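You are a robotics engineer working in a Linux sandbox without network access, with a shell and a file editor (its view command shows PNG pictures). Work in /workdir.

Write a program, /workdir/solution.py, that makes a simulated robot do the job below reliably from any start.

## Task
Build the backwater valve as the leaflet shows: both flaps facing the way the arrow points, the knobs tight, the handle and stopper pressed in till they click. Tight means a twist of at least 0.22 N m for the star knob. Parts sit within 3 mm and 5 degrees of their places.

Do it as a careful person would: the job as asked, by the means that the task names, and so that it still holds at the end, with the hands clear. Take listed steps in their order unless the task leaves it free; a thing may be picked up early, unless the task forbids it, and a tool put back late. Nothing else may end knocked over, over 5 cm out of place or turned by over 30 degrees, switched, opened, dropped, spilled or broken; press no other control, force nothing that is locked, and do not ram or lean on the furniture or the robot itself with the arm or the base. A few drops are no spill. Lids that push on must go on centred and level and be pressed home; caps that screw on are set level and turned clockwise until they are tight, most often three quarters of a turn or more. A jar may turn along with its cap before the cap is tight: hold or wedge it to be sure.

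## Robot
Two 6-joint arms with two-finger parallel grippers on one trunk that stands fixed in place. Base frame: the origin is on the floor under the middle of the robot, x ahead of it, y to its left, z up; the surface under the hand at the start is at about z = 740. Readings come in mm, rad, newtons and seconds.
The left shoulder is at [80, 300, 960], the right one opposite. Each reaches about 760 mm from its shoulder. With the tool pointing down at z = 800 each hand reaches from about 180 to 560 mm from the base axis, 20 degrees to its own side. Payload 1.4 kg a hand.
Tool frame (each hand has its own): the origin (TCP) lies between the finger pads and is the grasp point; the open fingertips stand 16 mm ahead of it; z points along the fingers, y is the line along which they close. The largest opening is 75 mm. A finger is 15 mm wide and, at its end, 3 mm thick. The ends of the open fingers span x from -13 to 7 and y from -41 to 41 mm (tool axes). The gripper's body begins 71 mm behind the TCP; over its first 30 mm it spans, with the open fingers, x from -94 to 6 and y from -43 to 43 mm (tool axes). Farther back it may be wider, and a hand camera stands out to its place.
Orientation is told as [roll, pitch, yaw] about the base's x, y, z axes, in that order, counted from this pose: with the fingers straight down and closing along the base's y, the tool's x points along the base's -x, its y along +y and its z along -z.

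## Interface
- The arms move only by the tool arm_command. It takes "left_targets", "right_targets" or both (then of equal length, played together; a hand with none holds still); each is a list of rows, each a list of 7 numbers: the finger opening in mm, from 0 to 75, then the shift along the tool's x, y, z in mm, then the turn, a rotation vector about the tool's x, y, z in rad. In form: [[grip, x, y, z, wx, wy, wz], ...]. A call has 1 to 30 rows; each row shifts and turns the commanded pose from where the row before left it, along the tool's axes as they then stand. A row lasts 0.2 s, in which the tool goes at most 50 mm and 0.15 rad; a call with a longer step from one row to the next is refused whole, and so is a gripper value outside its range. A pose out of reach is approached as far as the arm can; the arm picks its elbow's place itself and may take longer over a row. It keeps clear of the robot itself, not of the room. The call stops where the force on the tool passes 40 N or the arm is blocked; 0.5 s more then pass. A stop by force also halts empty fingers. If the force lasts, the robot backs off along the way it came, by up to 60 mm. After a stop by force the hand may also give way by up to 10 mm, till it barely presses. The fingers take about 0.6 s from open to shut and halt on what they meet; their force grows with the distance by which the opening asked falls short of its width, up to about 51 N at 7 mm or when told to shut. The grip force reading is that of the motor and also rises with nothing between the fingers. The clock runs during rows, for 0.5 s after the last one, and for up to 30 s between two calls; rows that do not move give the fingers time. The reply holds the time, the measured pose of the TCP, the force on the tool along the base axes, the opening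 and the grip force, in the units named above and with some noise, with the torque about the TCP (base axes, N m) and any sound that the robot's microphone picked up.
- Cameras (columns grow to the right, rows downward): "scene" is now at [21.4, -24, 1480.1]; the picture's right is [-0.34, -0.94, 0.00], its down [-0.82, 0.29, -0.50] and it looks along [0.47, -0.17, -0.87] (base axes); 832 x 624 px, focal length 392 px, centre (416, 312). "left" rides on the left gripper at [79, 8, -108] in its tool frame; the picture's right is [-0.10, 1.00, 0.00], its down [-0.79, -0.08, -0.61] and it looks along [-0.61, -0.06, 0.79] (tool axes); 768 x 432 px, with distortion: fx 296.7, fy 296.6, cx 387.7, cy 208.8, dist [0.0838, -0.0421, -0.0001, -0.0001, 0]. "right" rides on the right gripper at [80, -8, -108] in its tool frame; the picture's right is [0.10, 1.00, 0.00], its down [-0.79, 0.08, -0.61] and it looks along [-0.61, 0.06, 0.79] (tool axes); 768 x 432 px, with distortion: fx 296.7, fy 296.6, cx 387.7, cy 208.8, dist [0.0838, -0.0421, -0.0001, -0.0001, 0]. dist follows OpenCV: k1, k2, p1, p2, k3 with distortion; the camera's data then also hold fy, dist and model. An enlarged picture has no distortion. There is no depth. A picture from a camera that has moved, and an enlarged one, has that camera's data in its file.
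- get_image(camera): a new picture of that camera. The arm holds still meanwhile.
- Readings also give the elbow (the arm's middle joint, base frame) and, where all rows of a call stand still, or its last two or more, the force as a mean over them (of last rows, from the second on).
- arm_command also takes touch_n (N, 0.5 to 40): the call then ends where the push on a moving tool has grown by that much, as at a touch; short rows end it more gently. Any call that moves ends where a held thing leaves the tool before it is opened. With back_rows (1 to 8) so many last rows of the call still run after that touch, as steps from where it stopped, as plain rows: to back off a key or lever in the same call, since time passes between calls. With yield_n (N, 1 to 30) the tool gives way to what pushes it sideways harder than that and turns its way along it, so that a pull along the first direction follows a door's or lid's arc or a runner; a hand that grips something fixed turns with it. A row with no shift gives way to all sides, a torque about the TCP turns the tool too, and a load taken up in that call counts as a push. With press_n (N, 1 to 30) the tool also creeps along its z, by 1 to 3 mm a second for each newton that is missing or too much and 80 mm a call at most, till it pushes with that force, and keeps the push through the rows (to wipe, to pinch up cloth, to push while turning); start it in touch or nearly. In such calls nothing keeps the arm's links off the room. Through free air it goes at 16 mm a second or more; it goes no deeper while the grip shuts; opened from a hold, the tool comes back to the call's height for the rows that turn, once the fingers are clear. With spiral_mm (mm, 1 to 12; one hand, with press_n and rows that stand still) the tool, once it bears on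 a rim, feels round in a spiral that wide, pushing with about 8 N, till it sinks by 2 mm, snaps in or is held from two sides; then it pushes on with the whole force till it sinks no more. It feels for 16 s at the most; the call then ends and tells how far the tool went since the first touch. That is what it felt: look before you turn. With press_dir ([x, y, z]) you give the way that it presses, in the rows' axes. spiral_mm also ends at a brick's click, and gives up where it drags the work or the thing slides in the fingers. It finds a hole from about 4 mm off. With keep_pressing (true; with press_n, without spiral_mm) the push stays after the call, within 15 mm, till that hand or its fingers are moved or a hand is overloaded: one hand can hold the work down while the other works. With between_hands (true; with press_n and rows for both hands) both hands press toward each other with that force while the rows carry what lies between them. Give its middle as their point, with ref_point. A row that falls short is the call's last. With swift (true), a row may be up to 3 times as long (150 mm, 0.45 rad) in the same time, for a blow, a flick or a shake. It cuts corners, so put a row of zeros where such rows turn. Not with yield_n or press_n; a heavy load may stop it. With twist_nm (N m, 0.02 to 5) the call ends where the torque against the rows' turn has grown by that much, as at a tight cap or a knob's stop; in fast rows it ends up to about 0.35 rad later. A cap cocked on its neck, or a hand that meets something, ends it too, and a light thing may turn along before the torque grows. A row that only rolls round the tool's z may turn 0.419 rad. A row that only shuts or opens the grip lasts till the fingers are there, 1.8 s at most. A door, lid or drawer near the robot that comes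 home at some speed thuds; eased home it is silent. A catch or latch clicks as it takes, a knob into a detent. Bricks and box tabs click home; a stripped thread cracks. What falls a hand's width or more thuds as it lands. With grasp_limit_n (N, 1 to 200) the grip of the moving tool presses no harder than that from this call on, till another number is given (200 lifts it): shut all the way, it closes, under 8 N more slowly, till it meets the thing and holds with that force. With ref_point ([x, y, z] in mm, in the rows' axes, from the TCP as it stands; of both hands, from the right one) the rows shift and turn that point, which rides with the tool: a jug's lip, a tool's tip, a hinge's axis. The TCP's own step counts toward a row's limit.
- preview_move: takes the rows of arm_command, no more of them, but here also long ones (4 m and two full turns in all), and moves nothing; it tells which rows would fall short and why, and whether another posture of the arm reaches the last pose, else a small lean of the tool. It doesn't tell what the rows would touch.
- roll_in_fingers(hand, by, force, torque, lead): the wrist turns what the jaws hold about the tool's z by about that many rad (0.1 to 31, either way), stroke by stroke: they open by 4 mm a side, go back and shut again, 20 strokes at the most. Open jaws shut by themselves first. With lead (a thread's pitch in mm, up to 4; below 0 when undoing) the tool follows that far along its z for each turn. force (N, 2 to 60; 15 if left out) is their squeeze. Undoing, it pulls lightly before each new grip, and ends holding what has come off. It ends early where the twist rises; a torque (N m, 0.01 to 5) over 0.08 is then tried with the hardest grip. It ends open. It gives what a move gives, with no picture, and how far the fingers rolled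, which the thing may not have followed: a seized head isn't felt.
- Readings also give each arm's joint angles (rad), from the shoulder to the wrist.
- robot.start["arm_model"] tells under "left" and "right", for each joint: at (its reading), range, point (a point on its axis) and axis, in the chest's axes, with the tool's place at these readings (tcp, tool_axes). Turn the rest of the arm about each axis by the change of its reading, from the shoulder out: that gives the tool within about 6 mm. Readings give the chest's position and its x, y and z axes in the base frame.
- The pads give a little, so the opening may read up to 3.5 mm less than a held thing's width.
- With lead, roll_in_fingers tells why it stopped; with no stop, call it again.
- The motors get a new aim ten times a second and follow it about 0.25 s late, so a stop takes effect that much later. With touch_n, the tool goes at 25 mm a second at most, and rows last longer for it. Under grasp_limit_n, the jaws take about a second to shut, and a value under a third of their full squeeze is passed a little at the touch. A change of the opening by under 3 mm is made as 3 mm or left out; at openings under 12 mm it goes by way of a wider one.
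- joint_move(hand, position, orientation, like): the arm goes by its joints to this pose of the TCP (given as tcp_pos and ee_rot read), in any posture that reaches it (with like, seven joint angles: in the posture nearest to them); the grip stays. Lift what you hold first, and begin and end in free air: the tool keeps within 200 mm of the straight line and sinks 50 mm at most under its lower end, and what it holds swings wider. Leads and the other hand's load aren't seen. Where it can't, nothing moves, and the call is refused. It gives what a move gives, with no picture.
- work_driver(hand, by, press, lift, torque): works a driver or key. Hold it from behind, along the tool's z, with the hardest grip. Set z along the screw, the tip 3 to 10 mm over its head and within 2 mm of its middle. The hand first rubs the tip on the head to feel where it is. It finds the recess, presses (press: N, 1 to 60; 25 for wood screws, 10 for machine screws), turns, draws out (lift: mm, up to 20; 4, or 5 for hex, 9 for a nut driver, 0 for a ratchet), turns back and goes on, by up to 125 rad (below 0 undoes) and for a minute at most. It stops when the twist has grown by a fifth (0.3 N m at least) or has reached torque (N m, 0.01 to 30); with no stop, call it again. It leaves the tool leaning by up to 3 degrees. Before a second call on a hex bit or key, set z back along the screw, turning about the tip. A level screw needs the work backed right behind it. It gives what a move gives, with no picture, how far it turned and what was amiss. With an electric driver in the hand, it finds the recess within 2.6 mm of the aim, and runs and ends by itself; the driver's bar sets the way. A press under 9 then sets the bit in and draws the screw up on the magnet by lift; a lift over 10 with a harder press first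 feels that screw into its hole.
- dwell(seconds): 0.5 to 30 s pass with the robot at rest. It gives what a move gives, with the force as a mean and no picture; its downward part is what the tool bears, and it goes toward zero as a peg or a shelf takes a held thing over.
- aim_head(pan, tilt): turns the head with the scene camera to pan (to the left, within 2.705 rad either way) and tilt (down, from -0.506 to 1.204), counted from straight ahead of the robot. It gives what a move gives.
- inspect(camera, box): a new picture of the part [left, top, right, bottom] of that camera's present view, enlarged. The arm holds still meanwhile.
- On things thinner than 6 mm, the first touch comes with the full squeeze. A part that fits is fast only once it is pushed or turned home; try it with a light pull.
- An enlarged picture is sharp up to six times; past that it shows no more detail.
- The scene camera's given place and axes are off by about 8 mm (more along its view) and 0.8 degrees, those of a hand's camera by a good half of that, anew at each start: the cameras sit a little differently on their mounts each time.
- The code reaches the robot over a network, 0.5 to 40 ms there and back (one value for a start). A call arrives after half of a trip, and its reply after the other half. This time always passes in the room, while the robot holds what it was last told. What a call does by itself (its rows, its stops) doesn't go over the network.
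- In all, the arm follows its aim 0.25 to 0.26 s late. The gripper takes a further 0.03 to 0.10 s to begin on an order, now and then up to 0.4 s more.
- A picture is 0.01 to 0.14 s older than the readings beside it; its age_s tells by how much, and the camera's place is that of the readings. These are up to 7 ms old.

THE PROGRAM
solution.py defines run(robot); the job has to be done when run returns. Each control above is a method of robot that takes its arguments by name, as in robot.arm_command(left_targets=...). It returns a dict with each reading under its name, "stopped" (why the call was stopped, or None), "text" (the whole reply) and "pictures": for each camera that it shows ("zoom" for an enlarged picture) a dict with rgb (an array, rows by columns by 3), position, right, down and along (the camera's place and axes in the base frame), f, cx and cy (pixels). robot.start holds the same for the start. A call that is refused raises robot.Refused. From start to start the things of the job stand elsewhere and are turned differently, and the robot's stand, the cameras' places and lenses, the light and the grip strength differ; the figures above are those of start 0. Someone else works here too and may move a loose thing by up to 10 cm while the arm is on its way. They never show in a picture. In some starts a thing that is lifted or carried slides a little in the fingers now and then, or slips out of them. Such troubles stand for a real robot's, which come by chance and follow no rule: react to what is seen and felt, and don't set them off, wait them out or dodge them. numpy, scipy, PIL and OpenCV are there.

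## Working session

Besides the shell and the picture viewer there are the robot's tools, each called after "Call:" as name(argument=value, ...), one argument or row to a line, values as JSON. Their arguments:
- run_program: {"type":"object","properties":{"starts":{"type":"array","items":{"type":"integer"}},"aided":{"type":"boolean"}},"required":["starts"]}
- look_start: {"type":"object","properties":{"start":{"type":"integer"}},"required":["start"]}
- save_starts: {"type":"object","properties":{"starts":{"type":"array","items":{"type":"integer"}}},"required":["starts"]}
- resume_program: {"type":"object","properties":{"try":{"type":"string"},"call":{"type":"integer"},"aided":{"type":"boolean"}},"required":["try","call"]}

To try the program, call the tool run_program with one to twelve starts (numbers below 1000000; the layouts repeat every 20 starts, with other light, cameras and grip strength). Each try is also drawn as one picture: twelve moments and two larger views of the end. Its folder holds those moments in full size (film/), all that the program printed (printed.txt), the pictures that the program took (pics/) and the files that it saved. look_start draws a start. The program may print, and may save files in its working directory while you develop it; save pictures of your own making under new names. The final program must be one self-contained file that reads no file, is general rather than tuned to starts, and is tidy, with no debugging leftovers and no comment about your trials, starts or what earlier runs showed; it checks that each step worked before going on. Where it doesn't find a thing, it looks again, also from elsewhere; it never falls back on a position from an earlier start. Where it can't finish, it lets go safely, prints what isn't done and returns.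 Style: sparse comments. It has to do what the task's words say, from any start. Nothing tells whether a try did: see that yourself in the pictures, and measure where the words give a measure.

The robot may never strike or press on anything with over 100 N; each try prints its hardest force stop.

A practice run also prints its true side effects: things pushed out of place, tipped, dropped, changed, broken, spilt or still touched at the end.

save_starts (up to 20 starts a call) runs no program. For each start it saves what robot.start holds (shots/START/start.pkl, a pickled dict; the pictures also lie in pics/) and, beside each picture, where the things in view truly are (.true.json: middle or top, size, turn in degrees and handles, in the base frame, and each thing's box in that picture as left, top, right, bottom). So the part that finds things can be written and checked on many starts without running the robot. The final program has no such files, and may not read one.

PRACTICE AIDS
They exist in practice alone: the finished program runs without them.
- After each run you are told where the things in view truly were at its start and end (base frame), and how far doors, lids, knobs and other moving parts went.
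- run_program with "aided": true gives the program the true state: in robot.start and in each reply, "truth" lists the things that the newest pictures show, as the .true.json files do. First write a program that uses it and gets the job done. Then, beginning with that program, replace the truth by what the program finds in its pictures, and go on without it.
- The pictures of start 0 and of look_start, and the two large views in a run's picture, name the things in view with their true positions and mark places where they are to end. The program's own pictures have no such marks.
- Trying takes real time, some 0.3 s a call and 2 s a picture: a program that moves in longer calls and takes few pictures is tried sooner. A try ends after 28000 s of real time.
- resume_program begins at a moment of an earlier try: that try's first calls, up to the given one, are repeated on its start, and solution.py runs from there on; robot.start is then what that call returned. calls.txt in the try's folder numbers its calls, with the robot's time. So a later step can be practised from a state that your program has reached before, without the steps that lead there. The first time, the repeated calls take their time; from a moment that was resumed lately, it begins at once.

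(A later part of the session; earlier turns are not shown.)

```bash
cd /workdir && ls && wc -l src/*.py && cat build.sh dv.py
```

```text
__pycache__
build.sh
dv.py
mont.py
pics
runs
shots
solution.py
src
start0
tmp
   35 src/act.py
  315 src/arm.py
   71 src/cal.py
   51 src/dev.py
   53 src/dev0.py
  176 src/geo.py
   51 src/hand.py
  105 src/parts.py
  245 src/plan.py
  307 src/vis.py
 1409 total
#!/bin/bash
# build.sh "mods" [extra file]
cd /workdir; : > solution.py
for m in $1; do cat src/$m.py >> solution.py; done
[ -n "$2" ] && cat $2 >> solution.py
python3 -m py_compile solution.py && wc -l solution.py
import json,glob,pickle,os,sys,time
from scipy.optimize import least_squares
exec(''.join(open(f'/workdir/src/{n}.py').read() for n in os.environ.get('MODS','geo vis parts hand arm').split()))
from PIL import Image
np.set_printoptions(precision=2,suppress=True,linewidth=170)
def load(path):
    path=path[:-4] if path.endswith('.png') else path
    p=json.load(open(path+'.json'));p['rgb']=np.array(Image.open(path+'.png').convert('RGB'));return p
def draw(view,items,scale=1,sp=3):
    im=cv2.resize(view.rgb,None,fx=scale,fy=scale,interpolation=cv2.INTER_CUBIC)
    for k,(s,T) in enumerate(items):
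        _,uv,_=view.edges_of(s,T,sp)
        for u,v in (uv+.5)*scale-.5:
            im[int(round(v)):int(round(v))+1+(scale>1),int(round(u)):int(round(u))+1+(scale>1)]=[(0,255,0),(0,255,255),(255,0,255),(0,80,255)][k%4]
    return im
def show(ims,out='/workdir/tmp/a.jpg',cols=2,scale=1):
    w=max(i.shape[1] for i in ims);h=max(i.shape[0] for i in ims)
    m=np.zeros((h*((len(ims)+cols-1)//cols),w*min(cols,len(ims)),3),np.uint8)
    for j,i in enumerate(ims): m[j//cols*h:j//cols*h+i.shape[0],j%cols*w:j%cols*w+i.shape[1]]=i
    if scale!=1: m=cv2.resize(m,None,fx=scale,fy=scale,interpolation=cv2.INTER_AREA)
    Image.fromarray(m).save(out,quality=93,subsampling=0)

def kept(run,tag):
    out=[]
    for f in sorted(glob.glob(f'/workdir/runs/{run}*/v*_{tag}.pkl')):
        d=pickle.load(open(f,'rb'));d['view']=View(dict(rgb=d['rgb'],f=d['f'],cx=d['c'][0]+.5,cy=d['c'][1]+.5),d['T']);out.append(d)
    return out
def fmt(x): return np.r_[x[:3],np.degrees(x[3:])]

def refine(make,p0,sig,data,iters=4,reach=5,floor=.12,shared=None,quiet=False):
    """data: dicts view,T,prior,loose,centre(opt),arg(opt). Joint fit of shape parameters and poses."""
    p=np.array(p0,float);p0=p.copy();n=len(p)
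    for it in range(iters):
        H=np.diag(1/np.array(sig,float)**2);b=H@(p0-p);rr=[];cache={}
        for d in data:
            v=d['view'];arg=d.get('arg',())
            if arg not in cache: cache[arg]=[make(p,*arg)]+[make(p+np.eye(n)[k]*.02,*arg) for k in range(n)]
            Ss=cache[arg];S=Ss[0];c=apply(d['T'],d.get('anchor',np.zeros(3)))
            f=fit_edges(S,d['T'],[v],d['loose'],reach if it else 2*reach,c,d['prior'],3);T=d['T']=f.T;d['support']=f.support;c=f.centre
            eye=apply(inv(T),v.T[:3,3]);Ls=[s.segments(eye) for s in Ss];L=Ls[0]
            ln=np.linalg.norm(v.project(apply(T,L[:,1]))-v.project(apply(T,L[:,0])),axis=1).clip(0,2000);tot=np.r_[0,np.cumsum(ln+1e-9)];at=np.arange(1.5,tot[-1],3.)
            k=np.searchsorted(tot,at)-1;s=((at-tot[k])/(tot[k+1]-tot[k]))[:,None]
            pts=lambda L:L[k,0]*(1-s)+L[k,1]*s
            P=pts(L);ok=~S.hides(P,eye)&v.sees(apply(T,P));k,s=k[ok],s[ok];W=apply(T,pts(L));uv=v.project(W)
            if len(k)<10: continue
            t=v.project(W+.01*(L[k,1]-L[k,0])@T[:3,:3].T)-uv;t/=np.linalg.norm(t,axis=1)[:,None];nn=t[:,::-1]*(1,-1)
            g=v.contrast(uv,nn,reach+1);a,bb,cc=g[:,:-2],g[:,1:-1],g[:,2:]
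            sc=np.where((bb>=a)&(bb>cc),bb,0)*np.exp(-.5*(np.arange(-reach,reach+1)/(.7*reach))**2);m=sc.argmax(1);i=np.arange(len(m))
            r=-(m-reach+.5*(a-cc)[i,m]/np.minimum((a-2*bb+cc)[i,m],-1e-6));w=(sc[i,m]>floor*.5)*strength(bb[i,m])/(1+(r/1.5)**2)/1.5**2
            Jp=np.array([((v.project(apply(T,pts(Lk)))-uv)*nn).sum(1)/.02 for Lk in Ls[1:]]).T;Jx=jacobian(v,W,nn,c)
            st=np.diag(1/np.array(d['loose'],float)**2);A=Jx.T@(w[:,None]*Jx)+st;Bm=Jp.T@(w[:,None]*Jx);gx=Jx.T@(w*r)-st@twist_between(T,d['prior'],c)
            H+=Jp.T@(w[:,None]*Jp)-Bm@np.linalg.solve(A,Bm.T);b-=Jp.T@(w*r)-Bm@np.linalg.solve(A,gx);rr.append(r[w>.02])
        p=p+np.linalg.solve(H,b)
    if not quiet: print('mad %.2f'%np.median(abs(np.concatenate(rr))),'support',np.array([d['support'] for d in data][:12]),'\n p',p,'\n sd',np.sqrt(np.diag(np.linalg.inv(H))))
    return p
```

```bash
cd /workdir && cat src/geo.py src/parts.py src/hand.py
```

```text
import collections
import copy
import functools
import itertools
import math

import cv2
import numpy as np
from scipy import ndimage
from scipy.spatial import ConvexHull
from scipy.spatial.transform import Rotation

# ---------------------------------------------------------------- geometry (mm, rad)

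UP = np.array([0.0, 0.0, 1.0])
DOWN_POSE = np.diag([-1.0, 1.0, -1.0])
rad, deg = math.radians, math.degrees


def vec(*a):
    return np.array(a, float)


def unit(v):
    return v / max(np.linalg.norm(v), 1e-12)


def wrap(a, period=2 * math.pi):
    return (a + period / 2) % period - period / 2


def rot(w):
    return cv2.Rodrigues(np.asarray(w, float).reshape(3, 1))[0]


def rotvec(R):
    return Rotation.from_matrix(np.array(R[:3, :3])).as_rotvec()


def rx(a):
    c, s = math.cos(a), math.sin(a)
    return np.array([[1, 0, 0], [0, c, -s], [0, s, c]])


def ry(a):
    c, s = math.cos(a), math.sin(a)
    return np.array([[c, 0, s], [0, 1, 0], [-s, 0, c]])


def rz(a):
    c, s = math.cos(a), math.sin(a)
    return np.array([[c, -s, 0], [s, c, 0], [0, 0, 1]])


def pose(p=(0, 0, 0), R=None):
    T = np.eye(4)
    T[:3, 3] = p
    if R is not None:
        T[:3, :3] = R
    return T


def inv(T):
    return pose(-T[:3, :3].T @ T[:3, 3], T[:3, :3].T)


def apply(T, P):
    return np.asarray(P, float) @ T[:3, :3].T + T[:3, 3]


def shifted(T, d):
    T = T.copy()
    T[..., :3, 3] += d
    return T


def turned(T, R, about):
    return pose(about + R @ (T[:3, 3] - about), R @ T[:3, :3])


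def twisted(T, x, centre):
    return shifted(turned(T, rot(x[3:]), centre), x[:3])


def twist_between(A, B, centre):
    """The x with which twisted(A, x, centre) is B."""
    D = B @ inv(A)
    return np.r_[apply(D, centre) - centre, rotvec(D)]


def yaw_of(T):
    return math.atan2(T[1, 0], T[0, 0])


def tilt_of(T):
    return math.acos(min(1.0, max(-1.0, T[2, 2])))


def gap(A, B):
    return np.linalg.norm(A[:3, 3] - B[:3, 3]), np.linalg.norm(rotvec(A[:3, :3].T @ B[:3, :3]))


def blend(A, B, s):
    return pose(A[:3, 3] + s * (B[:3, 3] - A[:3, 3]), A[:3, :3] @ rot(s * rotvec(A[:3, :3].T @ B[:3, :3])))


def tool_axes(yaw, lean=0.0, side=0.0):
    """Fingers down, leaning forward by lean and to the left by side, then turned by yaw."""
    return rz(yaw) @ ry(-lean) @ rx(side) @ DOWN_POSE


# ---------------------------------------------------------------- arm kinematics

UPPER, FORE, WRIST, FORE_BEND = 264.0, 252.25, 74.0, 0.2402
WRIST_IN_TOOL = vec(-44.0, 0.0, -166.3)


class Kinematics:
    """Joints: heading, shoulder, elbow, wrist pitch, wrist yaw (0 straight), roll; signs as on the right arm."""

    def __init__(self, start, hand):
        model = start["arm_model"][hand]
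        points = np.array(model["point"])
        self.base = vec(points[0, 0], points[0, 1], points[1, 2] + start["chest position"][2])
        self.offset = float(np.linalg.norm(points[1, :2] - points[0, :2]))
        self.sign = 1.0 if hand == "right" else -1.0
        limits = np.array(model["range"])
        ends = np.array([self.from_reading(limits[:, k]) for k in (0, 1)])
        self.low, self.high = ends.min(0), ends.max(0)
        self.low[2] = FORE_BEND

    def from_reading(self, a):
        s = self.sign
        return vec(s * a[0], a[1], a[3], a[4], s * (a[5] - math.pi / 2), s * a[6])

    def margin(self, q):
        return np.minimum(q - self.low, self.high - q).min(-1)

    def chain(self, q):
        """Shoulder, elbow, wrist pitch and wrist points, and the tool's pose."""
        H = rz(q[0])
        pts = [self.base + H[:, 0] * self.offset]
        for length, a in ((UPPER, q[1]), (FORE, q[1] + q[2] - FORE_BEND), (WRIST, q[1] + q[2] + q[3])):
            pts.append(pts[-1] + H @ vec(math.sin(a), 0, math.cos(a)) * length)
        R = H @ ry(q[1] + q[2] + q[3]) @ rx(q[4]) @ rz(q[5])
        return np.array(pts), pose(pts[-1] - R @ WRIST_IN_TOOL, R)

    def forward(self, q):
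        return self.chain(q)[1]

    def solve(self, T):
        """Joints for tool poses, and how far (rad) they stay from their limits; below 0 when out of reach."""
        R = T[..., :3, :3]
        x, y, z = np.moveaxis(T[..., :3, 3] + R @ WRIST_IN_TOOL - self.base, -1, 0)
        heading = np.arctan2(y, x)
        c, s = np.cos(heading), np.sin(heading)
        across = c[..., None] * R[..., 1, :] - s[..., None] * R[..., 0, :]
        pitch = np.arctan2(c * R[..., 0, 2] + s * R[..., 1, 2], R[..., 2, 2]) % (2 * math.pi)
        r, z = np.hypot(x, y) - self.offset - WRIST * np.sin(pitch), z - WRIST * np.cos(pitch)
        d = np.hypot(r, z)
        bend = np.arccos(np.clip((d * d - UPPER ** 2 - FORE ** 2) / (2 * UPPER * FORE), -1, 1))
        shoulder = np.arctan2(r, z) - np.arctan2(FORE * np.sin(bend), UPPER + FORE * np.cos(bend))
        q = np.stack([heading, shoulder, bend + FORE_BEND, wrap(pitch - shoulder - bend - FORE_BEND),
                      -np.arcsin(np.clip(across[..., 2], -1, 1)), np.arctan2(across[..., 0], across[..., 1])], -1)
        return q, np.where(d > UPPER + FORE, (UPPER + FORE - d) / 100, self.margin(q))

    def load(self, q):
        """Rough torques (N m) that the arm's own weight puts on its joints."""
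        pts, T = self.chain(q)
        at = np.array([*(pts[:-1] + pts[1:]) / 2, pts[3], apply(T, (-40, 0, -100))])
        weight = vec(13.7, 9.8, 4.4, 3.9, 6.9) / 1000
        carried, moment = np.cumsum(weight[::-1])[::-1], np.cumsum((at * weight[:, None])[::-1], 0)[::-1]
        arm = moment - pts[[0, 1, 2, 3, 3]] * carried[:, None]
        across = vec(-math.sin(q[0]), math.cos(q[0]), 0)
        axes = np.array([across, across, across, T[:3, :3] @ rz(-q[5])[:, 0], T[:3, 2]])
        return np.r_[0.0, axes[:, 1] * arm[:, 0] - axes[:, 0] * arm[:, 1]]


# ---------------------------------------------------------------- the parts

TABLE, FLANGE = 740.0, 890.0
STUDS = [(-97.0, 77.0), (97.0, 77.0), (-97.0, -77.0), (97.0, -77.0)]
STUD_TOP, FLOOR, SLOTS = 20.0, -130.0, (-45.0, 25.0)
TEST, LOCK, BOSS_TOP, BAR = -64.0, 58.0, 20.0, -3.0
FIFTH = 2 * math.pi / 5
ALONG_X = pose(R=ry(math.pi / 2))


def frame_boxes(shape, inner, outer, z0, z1):
    (a, b), (c, d) = inner, outer
    for box in ((-c, c, b, d), (-c, c, -d, -b), (-c, -a, -d, d), (a, c, -d, d)):
        shape.box(*box, z0, z1, False)
    return shape


def flow_marks():
    """What tells the body's ends apart: the arrow on each side and the slots."""
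    s = Shape()
    arrow = ((-40, -92), (-40, -105), (12, -105), (12, -115), (43, -98.5), (12, -82), (12, -92))
    for side in (-1, 1):
        s.path([(x, side * 68.2, z) for x, z in arrow], closed=True)
        for slot, x in itertools.product(SLOTS, (-8.2, -3.3, 3.3, 8.2)):
            s.path([(slot + x, side * 55, FLOOR), (slot + x, side * 55, -20)])
    return frame_boxes(frame_boxes(s, (80, 63), (112, 92), -7.5, 0), (80, 63), (85, 68), -140, -1)


def body_shape():
    """Origin in the middle of the flange's top, x along the flow."""
    s = frame_boxes(frame_boxes(Shape(), (80, 63), (112, 92), -7.5, 0), (80, 63), (85, 68), -140, -1)
    rim = rectangle(-111.85, 111.85, -91.85, 91.85)
    s.loop(rim, 0).loop(rim, -7.4).loop(rectangle(-80, 80, -63, 63), 0)
    s.box(-149, 149, -79, 79, -150, -140, False).loop(rectangle(-149, 149, -79, 79), -149.5)
    for x, y in STUDS:
        s.drum(x, y, 3.9, 0, 18.5, rings=()).ring(x, y, 3, 19.6)
    for x, y in rectangle(-85.2, 85.2, -68, 68):
        s.path([(x, y, -140), (x, y, -8)])
    return s.drum(76, 0, 55, 85, 165, ALONG_X, (1,)).drum(76, 0, 64, -165, -85, ALONG_X, (), False)


def lid_shape():
    s = Shape().box(-111.8, 111.8, -91.8, 91.8, 0.3, 8).box(BAR - 6.6, BAR + 6.6, -43.8, 43.8, 8, 35)
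    for x, y in STUDS:
        s.ring(x, y, 4.75, 8)
    s.drum(TEST, 0, 17.7, 8, BOSS_TOP - 0.4).ring(TEST, 0, 12.1, BOSS_TOP - 0.4)
    return s.drum(LOCK, 0, 11.6, 8, BOSS_TOP - 0.4).ring(LOCK, 0, 5.7, BOSS_TOP - 0.4)


def lid_marks():
    """What tells the lid's ends apart."""
    s = lid_shape()
    s.lines = [(a, b) for a, b in s.lines if a[2] > 19 and b[2] > 19 and a[2] < 21]
    return s


def gasket_shape():
    s = frame_boxes(Shape(), (82, 64), (110, 90), 0, 3)
    for z in (0, 3):
        s.loop(rectangle(-110, 110, -90, 90), z).loop(rectangle(-82, 82, -64, 64), z)
    for x, y in STUDS:
        s.ring(x, y, 4.55, 3)
    return s


def gate_shape():
    """Origin in the middle of the lower edge, x to the flap's side."""
    s = Shape().box(-3, 3, -62, 62, 0, 116).box(-6.7, 6.7, -21.5, 21.5, 108, 129.6).box(3, 12, -16, 16, 98, 109, False)
    return s.drum(-59.5, 0, 47.6, 3, 8, ALONG_X, (1,), False).drum(-59.5, 0, 19.2, 8, 10.7, ALONG_X, (1,), False)


def knob_shape():
    """A lobe lies along x."""
    a = np.arange(60) * math.pi / 30
    star = (17.4 + 2.6 * np.cos(5 * a))[:, None] * np.c_[np.cos(a), np.sin(a)]
    s = Shape().loop(star * 0.977, 25.5).loop(star * 0.982, 12.6).drum(0, 0, 9.15, 0, 12.6, rings=(0,))
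    for k in range(5):
        s.solid(np.r_[[(0, 0)], star[np.arange(-6, 7, 2) + 12 * k] * 0.97], 12.8, 25.3)
        s.drum(14.3, 0, 5.7, 13.6, 24.5, pose(R=rz(k * FIFTH)), ())
    return s


def handle_shape():
    """Origin at the end of the shaft, the bar along x."""
    return Shape().drum(0, 0, 5.4, 0, 31, rings=(0,)).drum(0, 0, 11, 31, 39).box(-26.7, 26.7, -7.4, 7.4, 40.2, 56.7)


def stopper_shape():
    s = Shape().drum(0, 0, 11.9, 0, 11.5, rings=(0,)).drum(0, 0, 17.5, 11.5, 14.1)
    return s.drum(0, 0, 12.9, 14.1, 30.5, rings=(1,)).ring(0, 0, 11.4, 32)


def rack_shape():
    s = Shape().box(-60, 60, -70, 70, 0, 10)
    for x, dx, y in itertools.product((-35, 35), (-9, 9), (-61.5, 61.5)):
        s.box(x + dx - 5, x + dx + 5, y - 8.5, y + 8.5, 10, 45, False)
    return s


BODY, FLOW_MARKS, LID, LID_MARKS, GASKET = body_shape(), flow_marks(), lid_shape(), lid_marks(), gasket_shape()
GATE, KNOB, HANDLE, STOPPER, RACK = gate_shape(), knob_shape(), handle_shape(), stopper_shape(), rack_shape()
BLOCK = Shape().box(-35, 35, -35, 35, 0, 34).ring(0, 0, 7, 34)
REST = Shape().box(-65, -55, -88, 88, 0, 16, False).box(55, 65, -88, 88, 0, 16, False).box(-55, 55, -10, 10, 0, 16, False)


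# ---------------------------------------------------------------- the hands

FINGER_LEVELS = [(16, -5, 2.8), (13, -9, 3.2), (-17, -30, 6.3), (-34, -41, 13.2), (-46, -50, 19), (-52, -60, 25), (-62, -92, 27)]
OPEN = 75.0
TIPS = vec(0, 0, 12)
CAMERA_SIDE = {"left": 8.0, "right": -8.0}


@functools.lru_cache(None)
def hand_shape(hand, opening):
    """In tool axes; with no hand named, without the camera."""
    s = Shape()
    for side in (-1, 1):
        for levels in (FINGER_LEVELS[:3], FINGER_LEVELS[2:5], FINGER_LEVELS[4:]):
            s.hull([(x, side * (opening / 2 + y), z) for z, back, thick in levels for x in (back, 6.5) for y in (0, thick)])
    wide = max(opening / 2 + 27, 45)
    s.box(-94, 10, -wide, wide, -80, -60, False).box(-96, 18, -48, 48, -100, -80, False)
    s.solid(circle(-44, 0, 36, 10), -205, -100)
    if hand is None:
        return s
    y = CAMERA_SIDE[hand]
    s.hull([(x, y + d, z + e) for x, z in ((-15, -135), (88, -121)) for d in (-7, 7) for e in (-7, 7)])
    return s.hull(list(itertools.product((-13, 13), repeat=3)), pose((89, y, -120), ry(-0.657)))


def finger_outline():
    """The open fingers' edges as the hand's own camera sees them."""
    s, half = Shape(), OPEN / 2
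    for side in (-1, 1):
        inner = [(4.2, 15.5), (-7.5, 14), (-12.8, 8), (-19.5, 0), (-25.2, -10), (-31.8, -20), (-40.6, -34)]
        outer = [(3.9, 3.1, 15), (5.4, 3.3, 8), (5.9, 4.4, 0), (5.9, 6.1, -10), (7.9, 6.2, -17), (7.9, 10, -26), (7.9, 14.9, -38)]
        s.path([(x, side * half, z) for x, z in inner]).path([(x, side * (half + y), z) for x, y, z in outer])
        for _ in range(8):
            s.path([(4.2, side * (half + 0.6), 16), (4.2, side * (half + 2), 16)])
    s.corners.append(np.reshape(s.lines, (-1, 3)))
    return s


def link_balls(joints):
    """Balls (centre, radius) that cover the forearm and wrist."""
    return np.r_[np.c_[np.linspace(joints[1], joints[2], 7), np.full(7, 50)],
                 np.c_[np.linspace(joints[2], joints[3], 3), np.full(3, 42)]]


def link_shape(joints):
    s = Shape()
    for a, b, r in zip(joints, joints[1:], (58, 55, 45)):
        s.hull([p + r * unit(vec(*d)) for p in (a, b) for d in itertools.product((-1, 0, 1), repeat=3) if sum(map(abs, d)) in (1, 3)])
    return s
```

```bash
cd /workdir && cat src/arm.py src/cal.py
```

```text
# ---------------------------------------------------------------- arms and cameras

HANDS = ("left", "right")
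STAND = Shape().box(-300, 150, -430, 430, 0, 915, False).box(-120, 90, -90, 90, 900, 1560, False)
# Expected sizes of an arm's errors: joint offsets, sag, play, and where it stands from the work.
ERROR_SIZES = np.r_[[0.03] * 5, 0.06, 1e-6, 0.001, 0.002, 0.004, 0.006, 0.006, 1e-6, 0.004, 0.004, 0.004, 0.004, 0.015,
                    15, 15, 1.5, 0.003, 0.003, 0.015]
LEVERS = vec(600, 600, 450, 300, 230, 170)


class Trouble(Exception):
    """A step that did not work."""


class Thing:
    def __init__(self, name, shape, T):
        self.name, self.shape, self.T = name, shape, T


class Camera:
    def __init__(self, cell, name):
        self.cell, self.name = cell, name
        self.wide = cell.robot.start["pictures"][name]

    def sight(self, T=None):
        """An empty view from where the camera is, or from T."""
        view = copy.copy(self.blank)
        view.T, view.blocks = self.pose() if T is None else T, self.cell.blocks(self.name)
        return view

    def blank(self):
        return View(self.wide)

    def look(self, points=None, margin=0.0):
        """A new picture: the whole, or the part that holds the points and a margin (mm) round them."""
        box = None if points is None else self.box(np.atleast_2d(points), margin)
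        if box is None:
            picture = self.cell.call("get_image", camera=self.name)["pictures"][self.name]
        else:
            picture = self.cell.call("inspect", camera=self.name, box=box)["pictures"]["zoom"]
        view = View(picture, self.pose())
        view.blocks = self.cell.blocks(self.name)
        return view

    def box(self, points, margin):
        view = self.sight()
        depth = apply(inv(view.T), points)[:, 2:]
        if depth.min() < 30:
            return None
        uv, pad = view.project(points), margin * view.f / depth
        low, high = np.clip((uv - pad).min(0), 0, view.size), np.clip((uv + pad).max(0), 0, view.size)
        share = max(((high - low) / view.size).max(), 1 / 6)
        if share > 0.85:
            return None
        size = np.round(view.size * share)
        corner = np.round(np.clip((low + high - size) / 2, 0, view.size - size))
        return [int(v) for v in (*corner, *(corner + size))]


class Head(Camera):
    def __init__(self, cell):
        super().__init__(cell, "scene")
        self.given, self.fix = camera_pose(self.wide), np.eye(4)
        self.home = self.angles = tuple(cell.robot.start["head pan, tilt"])

    def pose(self):
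        return self.given @ self.fix

    def turn(self, pan, tilt):
        if (pan, tilt) != self.angles:
            self.cell.call("aim_head", pan=float(pan), tilt=float(tilt))
            self.angles = (pan, tilt)
            self.given = camera_pose(self.cell.call("get_image", camera="scene")["pictures"]["scene"])


class Arm(Camera):
    """Poses are true ones, unless they are called read or aim: those are as the motors tell them."""

    def __init__(self, cell, hand):
        super().__init__(cell, hand)
        self.kin = Kinematics(cell.robot.start, hand)
        self.take(cell.robot.start)
        self.aim, self.grip = self.read, OPEN
        self.errors, self.sightings = np.zeros(len(ERROR_SIZES)), []
        self.mount = self.mount_prior = inv(self.read) @ camera_pose(self.wide)
        self.mount_sizes = vec(4, 4, 4, 0.007, 0.007, 0.007)
        self.held, self.grasp = None, np.eye(4)
        self.rest = vec(-1.2 * self.kin.sign, -0.3, 1.7, 1.2, 0, 0)

    def take(self, reply):
        h = self.name
        if h + "_tcp_pos" in reply:
            self.read = pose(reply[h + "_tcp_pos"], Rotation.from_euler("xyz", reply[h + "_ee_rot"]).as_matrix() @ DOWN_POSE)
            self.q = self.kin.solve(self.read)[0]
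            self.opening = float(reply[h + "_opening"])
            self.force, self.torque = vec(*reply[h + "_contact_force"]), vec(*reply[h + "_ft_torque"])

    # ---- what the joints' errors do

    def bend(self, q, e):
        load = self.kin.load(q)
        return e[:6] + e[6:12] * load + e[12:18] * np.tanh(load / 0.1)

    def place(self, q=None, errors=None):
        q, e = self.q if q is None else q, self.errors if errors is None else errors
        return twisted(self.kin.forward(q + self.bend(q, e)), e[18:24], self.kin.base)

    def pose(self):
        return self.place() @ self.mount

    def joints_for(self, T):
        """The motors' angles for a tool pose, and their margin from the limits."""
        true, margin = self.kin.solve(inv(twisted(np.eye(4), self.errors[18:24], self.kin.base)) @ T)
        if margin < -0.12 or true[2] <= FORE_BEND:
            return true, margin
        q = true - self.bend(true - self.errors[:6], self.errors)
        return q, self.kin.margin(q)

    def margins(self, T):
        """The same margin, roughly, for many poses."""
        q, margin = self.kin.solve(inv(twisted(np.eye(4), self.errors[18:24], self.kin.base)) @ T)
        q = q - self.bend(vec(0, 0.7, 1.1, 0.6, 0, 0), self.errors)
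        return np.where(q[..., 2] < FORE_BEND + 0.06, np.minimum(margin, 0), self.kin.margin(q))

    def aim_for(self, T):
        return self.kin.forward(self.joints_for(T)[0])

    def learn(self, T, fit):
        """Takes in how a thing known to be at T was seen from here; the fit turns about the tool."""
        slop = np.diag(vec(0.7, 0.7, 0.7, 0.002, 0.002, 0.002) ** 2)
        weight = np.linalg.cholesky(np.linalg.inv(4 * fit.spread() + slop)).T
        self.sightings.append((self.q, T @ inv(fit.T) @ self.pose(), weight))
        sizes = np.r_[ERROR_SIZES, self.mount_sizes]

        def misfit(x):
            out, mount = [x / sizes], twisted(self.mount_prior, x[-6:], TIPS)
            for q, camera, weight in self.sightings:
                tool = self.place(q, x)
                r = weight @ twist_between(camera, tool @ mount, tool[:3, 3])
                out.append(r / (1 + r @ r / 25) ** 0.25)
            return np.concatenate(out)

        x, steps = np.r_[self.errors, twist_between(self.mount_prior, self.mount, TIPS)], np.diag(sizes / 100)
        for _ in range(3):
            r = misfit(x)
            x = x - steps @ np.linalg.lstsq(np.array([misfit(x + d) - r for d in steps]).T, r, rcond=None)[0]
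        self.errors, self.mount = x[:-6], twisted(self.mount_prior, x[-6:], TIPS)

    # ---- room

    def shape(self, opening=None, camera=True):
        opening = self.opening if opening is None else opening
        return hand_shape(self.name if camera else None, 2 * round(opening / 2))

    def links(self, q):
        return self.kin.chain(q + self.errors[:6])[0] + self.errors[18:21]

    def bodies(self, q=None, opening=None):
        q = self.q if q is None else q
        return [(self.shape(opening), self.place(q)), (link_shape(self.links(q)), np.eye(4))]

    def room(self, q, obstacles, opening=None, load=None):
        """How far the arm, its hand and a load (points in tool axes) stay from the obstacles and the table."""
        hand, balls = self.shape(opening).cloud, link_balls(self.links(q))
        points = np.r_[apply(self.place(q), hand if load is None else np.r_[hand, load]), balls[:, :3]]
        radius = np.r_[np.zeros(len(points) - len(balls)), balls[:, 3]]
        return min([(points[:, 2] - radius).min() - TABLE] +
                   [shape.clearance(apply(inv(T), points), radius) for shape, T in obstacles])

    def room_at(self, T, obstacles, opening=None, load=None):
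        q, margin = self.joints_for(T)
        return self.room(q, obstacles, opening, load) if margin > 0 else -100.0

    def route(self, goal, want):
        """Corners of a path in joint angles that keeps clear of everything."""
        obstacles = self.cell.obstacles(self)
        load = apply(self.grasp, self.held.shape.cloud) if self.held else None
        ends = [(q, self.room(q, obstacles, None, load) - 1.5) for q in (self.q, goal)]

        def length(a, b):
            return np.linalg.norm((b - a) * LEVERS)

        def free(a, b):
            done, total = 0.0, length(a, b) + 1e-6
            while done < total + 10:
                q = a + (b - a) * min(1.0, done / total)
                spare = self.room(q, obstacles, None, load) - min(want, *(r + 0.2 * length(q, e) for e, r in ends))
                if spare < 0:
                    return False
                done += spare + 10
            return True

        if free(self.q, goal):
            return [self.q, goal]
        trees, found = ([[self.q]], [[goal]]), []
        for k in range(600):
            tree, other = trees[k % 2], trees[1 - k % 2]
            branch = tree[int(self.cell.rng.random() ** 2 * len(tree))]
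            toward = (other[0][0] - branch[-1]) * self.cell.rng.uniform(0, 0.6) * (k % 3 > 0)
            step = (self.cell.rng.normal(size=6) * 0.18 + vec(0, -0.18, 0, 0, 0, 0)) * self.cell.rng.uniform(0.3, 1 + k / 200)
            q = np.clip(branch[-1] + toward + step, self.kin.low + 0.06, self.kin.high - 0.06)
            if free(branch[-1], q):
                tree.append(branch + [q])
                meet = min(other, key=lambda b: length(b[-1], q))
                if free(q, meet[-1]):
                    path = tree[-1] + meet[::-1]
                    found.append(path[::-1] if k % 2 else path)
            if len(found) >= 3 or found and k > 60:
                path = min(found, key=lambda p: sum(map(length, p, p[1:])))
                for i in range(len(path) - 2, 0, -1):
                    if free(path[i - 1], path[i + 1]):
                        del path[i]
                return path
        raise Trouble(f"no clear way for the {self.name} arm")

    # ---- moving

    def rows(self, aims):
        steps = [inv(a) @ b for a, b in zip([self.aim] + aims, aims)]
        return [[float(v) for v in (self.grip, *D[:3, 3], *rotvec(D))] for D in steps]

    def send(self, aims, **options):
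        """Returns why the move was cut short, if it was."""
        for k in range(0, len(aims), 30):
            part = aims[k:k + 30]
            reply = self.cell.call("arm_command", **{self.name + "_targets": self.rows(part)}, **options)
            self.aim = self.read if reply["stopped"] or "out of reach" in reply["text"] else part[-1]
            if reply["stopped"]:
                return reply["stopped"]

    def travel(self, goal, want=25.0):
        """To a tool pose or to joint angles, round what is in the way."""
        if goal.ndim == 2:
            goal, margin = self.joints_for(goal)
            if margin < 0:
                raise Trouble(f"out of the {self.name} arm's reach")
        path, aims = self.route(goal, want), []
        self.aim = self.read
        stride, swing = (28, 0.085) if self.held else (44, 0.13)
        for a, b in zip(path, path[1:]):
            n = 1
            while True:
                poses = [self.kin.forward(a + (b - a) * s * s * (3 - 2 * s)) for s in np.linspace(0, 1, n + 1)]
                over = max(max(d / stride, t / swing) for d, t in map(gap, poses, poses[1:]))
                if over <= 1:
                    break
                n = max(n + 1, int(n * over))
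            aims += poses[1:]
        stop = self.send(aims + aims[-1:])
        if stop:
            raise Trouble(f"the {self.name} arm was stopped on its way: {stop}")

    def glide(self, T, speed=80.0, **options):
        """In a straight line, at this speed (mm/s)."""
        goal = self.aim_for(T)
        d, a = gap(self.aim, goal)
        n = math.ceil(max(d / (0.2 * speed), a / min(0.12, 0.0012 * speed), 0.5))
        return self.send([blend(self.aim, goal, k / n) for k in range(1, n + 1)] + [goal], **options)

    def settle(self, T, within=0.5):
        """Takes out what the soft joints leave of a move."""
        goal = self.aim_for(T)
        for _ in range(4):
            d, a = gap(self.read, goal)
            if d < within and a < within / 80 or d > 25 or a > 0.12:
                break
            self.aim = self.read
            self.send([goal, goal])

    def fingers(self, opening, **options):
        self.grip = float(np.clip(opening, 0, OPEN))
        self.send([self.aim] * 3, **options)

    def retire(self):
        if np.abs(self.q - self.rest).max() > 0.1:
            self.travel(self.rest)


class Cell:
    """The robot and what is known of the things round it."""

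    def __init__(self, robot):
        self.robot, self.things, self.rng = robot, {}, np.random.default_rng(0)
        self.arms = [Arm(self, hand) for hand in HANDS]
        self.head = Head(self)

    def call(self, tool, **arguments):
        reply = getattr(self.robot, tool)(**arguments)
        for arm in self.arms:
            arm.take(reply)
            if arm.held:
                arm.held.T = arm.place() @ arm.grasp
        return reply

    def other(self, arm):
        return self.arms[arm is self.arms[0]]

    def obstacles(self, arm=None, without=()):
        """With an arm: what it has to keep clear of now. Without: what stands on the bench."""
        skip = [*without, *([arm.held] if arm else [a.held for a in self.arms])]
        found = [(STAND, np.eye(4))] + [(t.shape, t.T) for t in self.things.values() if t not in skip]
        return found + (self.other(arm).bodies() if arm else [])

    def blocks(self, camera):
        found = {t.name: (t.shape, t.T, 0.5) for t in self.things.values()}
        for arm in self.arms:
            if arm.name == camera:
                found[arm.name] = (arm.shape(camera=False), arm.place(), 1.5)
            else:
                (hand, T), (links, _) = arm.bodies()
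                found[arm.name], found[arm.name + " arm"] = (hand, T, 2.5), (links, np.eye(4), 0.0)
        return found


# ---------------------------------------------------------------- getting the cameras and arms right

class Bench(Cell):
    def anchor(self, T):
        """Fits the bolted body in the head's view and corrects that camera, so that the body is level at its height."""
        view = self.head.look(apply(T, np.concatenate(BODY.corners)), 25)
        fit = find_edges(BODY, T, [view], [30, 30, 15, 0.02, 0.02, 0.1], 40, level=True)
        fit = fit_edges(BODY, fit.T, [view], [30, 30, 30, 0.03, 0.03, 0.1], 8, spacing=3)
        if fit.support < 0.4:
            raise Trouble("the valve body is not clearly seen")
        level = turned(np.eye(4), rot(np.cross(fit.T[:3, 2], UP)), view.T[:3, 3])
        level[2, 3] += FLANGE - (level @ fit.T)[2, 3]
        self.head.fix = inv(self.head.given) @ level @ view.T
        self.body = self.things["body"] = Thing("body", BODY, pose((level @ fit.T)[:3, 3], rz(yaw_of(level @ fit.T))))
        return fit

    def body_views(self, arm, count):
        """Postures, as different as can be, from which the hand's camera sees the body."""
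        obstacles, found = self.obstacles(arm), []
        middle = apply(self.body.T, (0, 0, -30))
        heading = math.atan2(*(middle - arm.kin.base)[1::-1])
        for _ in range(3000):
            u = self.rng.uniform(-1, 1, 6)
            R = tool_axes(heading + 1.7 * u[0], 0.45 + 0.75 * u[1], 0.8 * u[2])
            ray = unit(arm.mount[:3, :3] @ vec(0.45 * u[3], -0.38 + 0.1 * u[4], 1))
            T = pose(middle - R @ (arm.mount[:3, 3] + ray * (340 + 70 * u[5])), R)
            q, margin = arm.joints_for(T)
            if margin > 0.12 and (R @ ray)[2] < -0.45 and arm.room(q, obstacles) > 55:
                found.append(q)
                if len(found) >= 80:
                    break
        chosen = [min(found, key=lambda q: abs(q[4]) + abs(q[5]))] if found else []
        while len(chosen) < min(count, len(found)):
            chosen.append(max(found, key=lambda q: min(np.linalg.norm((q - c) * vec(1, 1.5, 1.5, 1, 1, 0.6)) for c in chosen)))
        tour = chosen[:1]
        for _ in chosen[1:]:
            tour.append(min((q for q in chosen if not any(q is t for t in tour)), key=lambda q: np.abs(q - tour[-1]).max()))
        return tour

    def sight_body(self, arm, view, reach):
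        """Corrects the arm's errors by how the body shows in its view."""
        view, T = view.without("body"), self.body.T
        loose = np.r_[[4 + reach / 8] * 3, [0.01 + reach / 1500] * 3]
        fit = find_edges(BODY, T, [view], loose, reach, centre=arm.place()[:3, 3])
        if fit.support > 0.4 and fit.count > 100:
            fit = fit_edges(BODY, fit.T, [view], 3 * loose, 5, arm.place()[:3, 3], spacing=4)
            arm.learn(T, fit)
            return fit

    def sight_fingers(self, arm, view):
        """Corrects the camera's place on the hand by how the open fingers show; tells whether they did."""
        view = view.without(*view.blocks)
        view.T = arm.mount
        fit = find_edges(finger_outline(), np.eye(4), [view], [4, 4, 4, 0.002, 0.002, 0.002], int(0.075 * view.f), spacing=3)
        if fit.support > 0.7:
            arm.mount = arm.mount_prior = shifted(arm.mount, TIPS - apply(fit.T, TIPS))
            arm.mount_sizes[:3] = 0.5
        return fit.support > 0.7

    def calibrate(self, arm):
        fingers = False
        for q in self.body_views(arm, 8):
            arm.travel(q, 50)
            fingers = fingers or self.sight_fingers(arm, arm.look(apply(arm.place(), finger_outline().corners[0]), 6))
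            known = len(arm.sightings)
            view = arm.look(apply(self.body.T, np.concatenate(BODY.corners)), 40 if known < 2 else 10)
            self.sight_body(arm, view, int(view.f * (0.16 if known < 1 else 0.09 if known < 3 else 0.05)))
        if len(arm.sightings) < 4:
            raise Trouble(f"the {arm.name} hand's camera does not make out the body")
```

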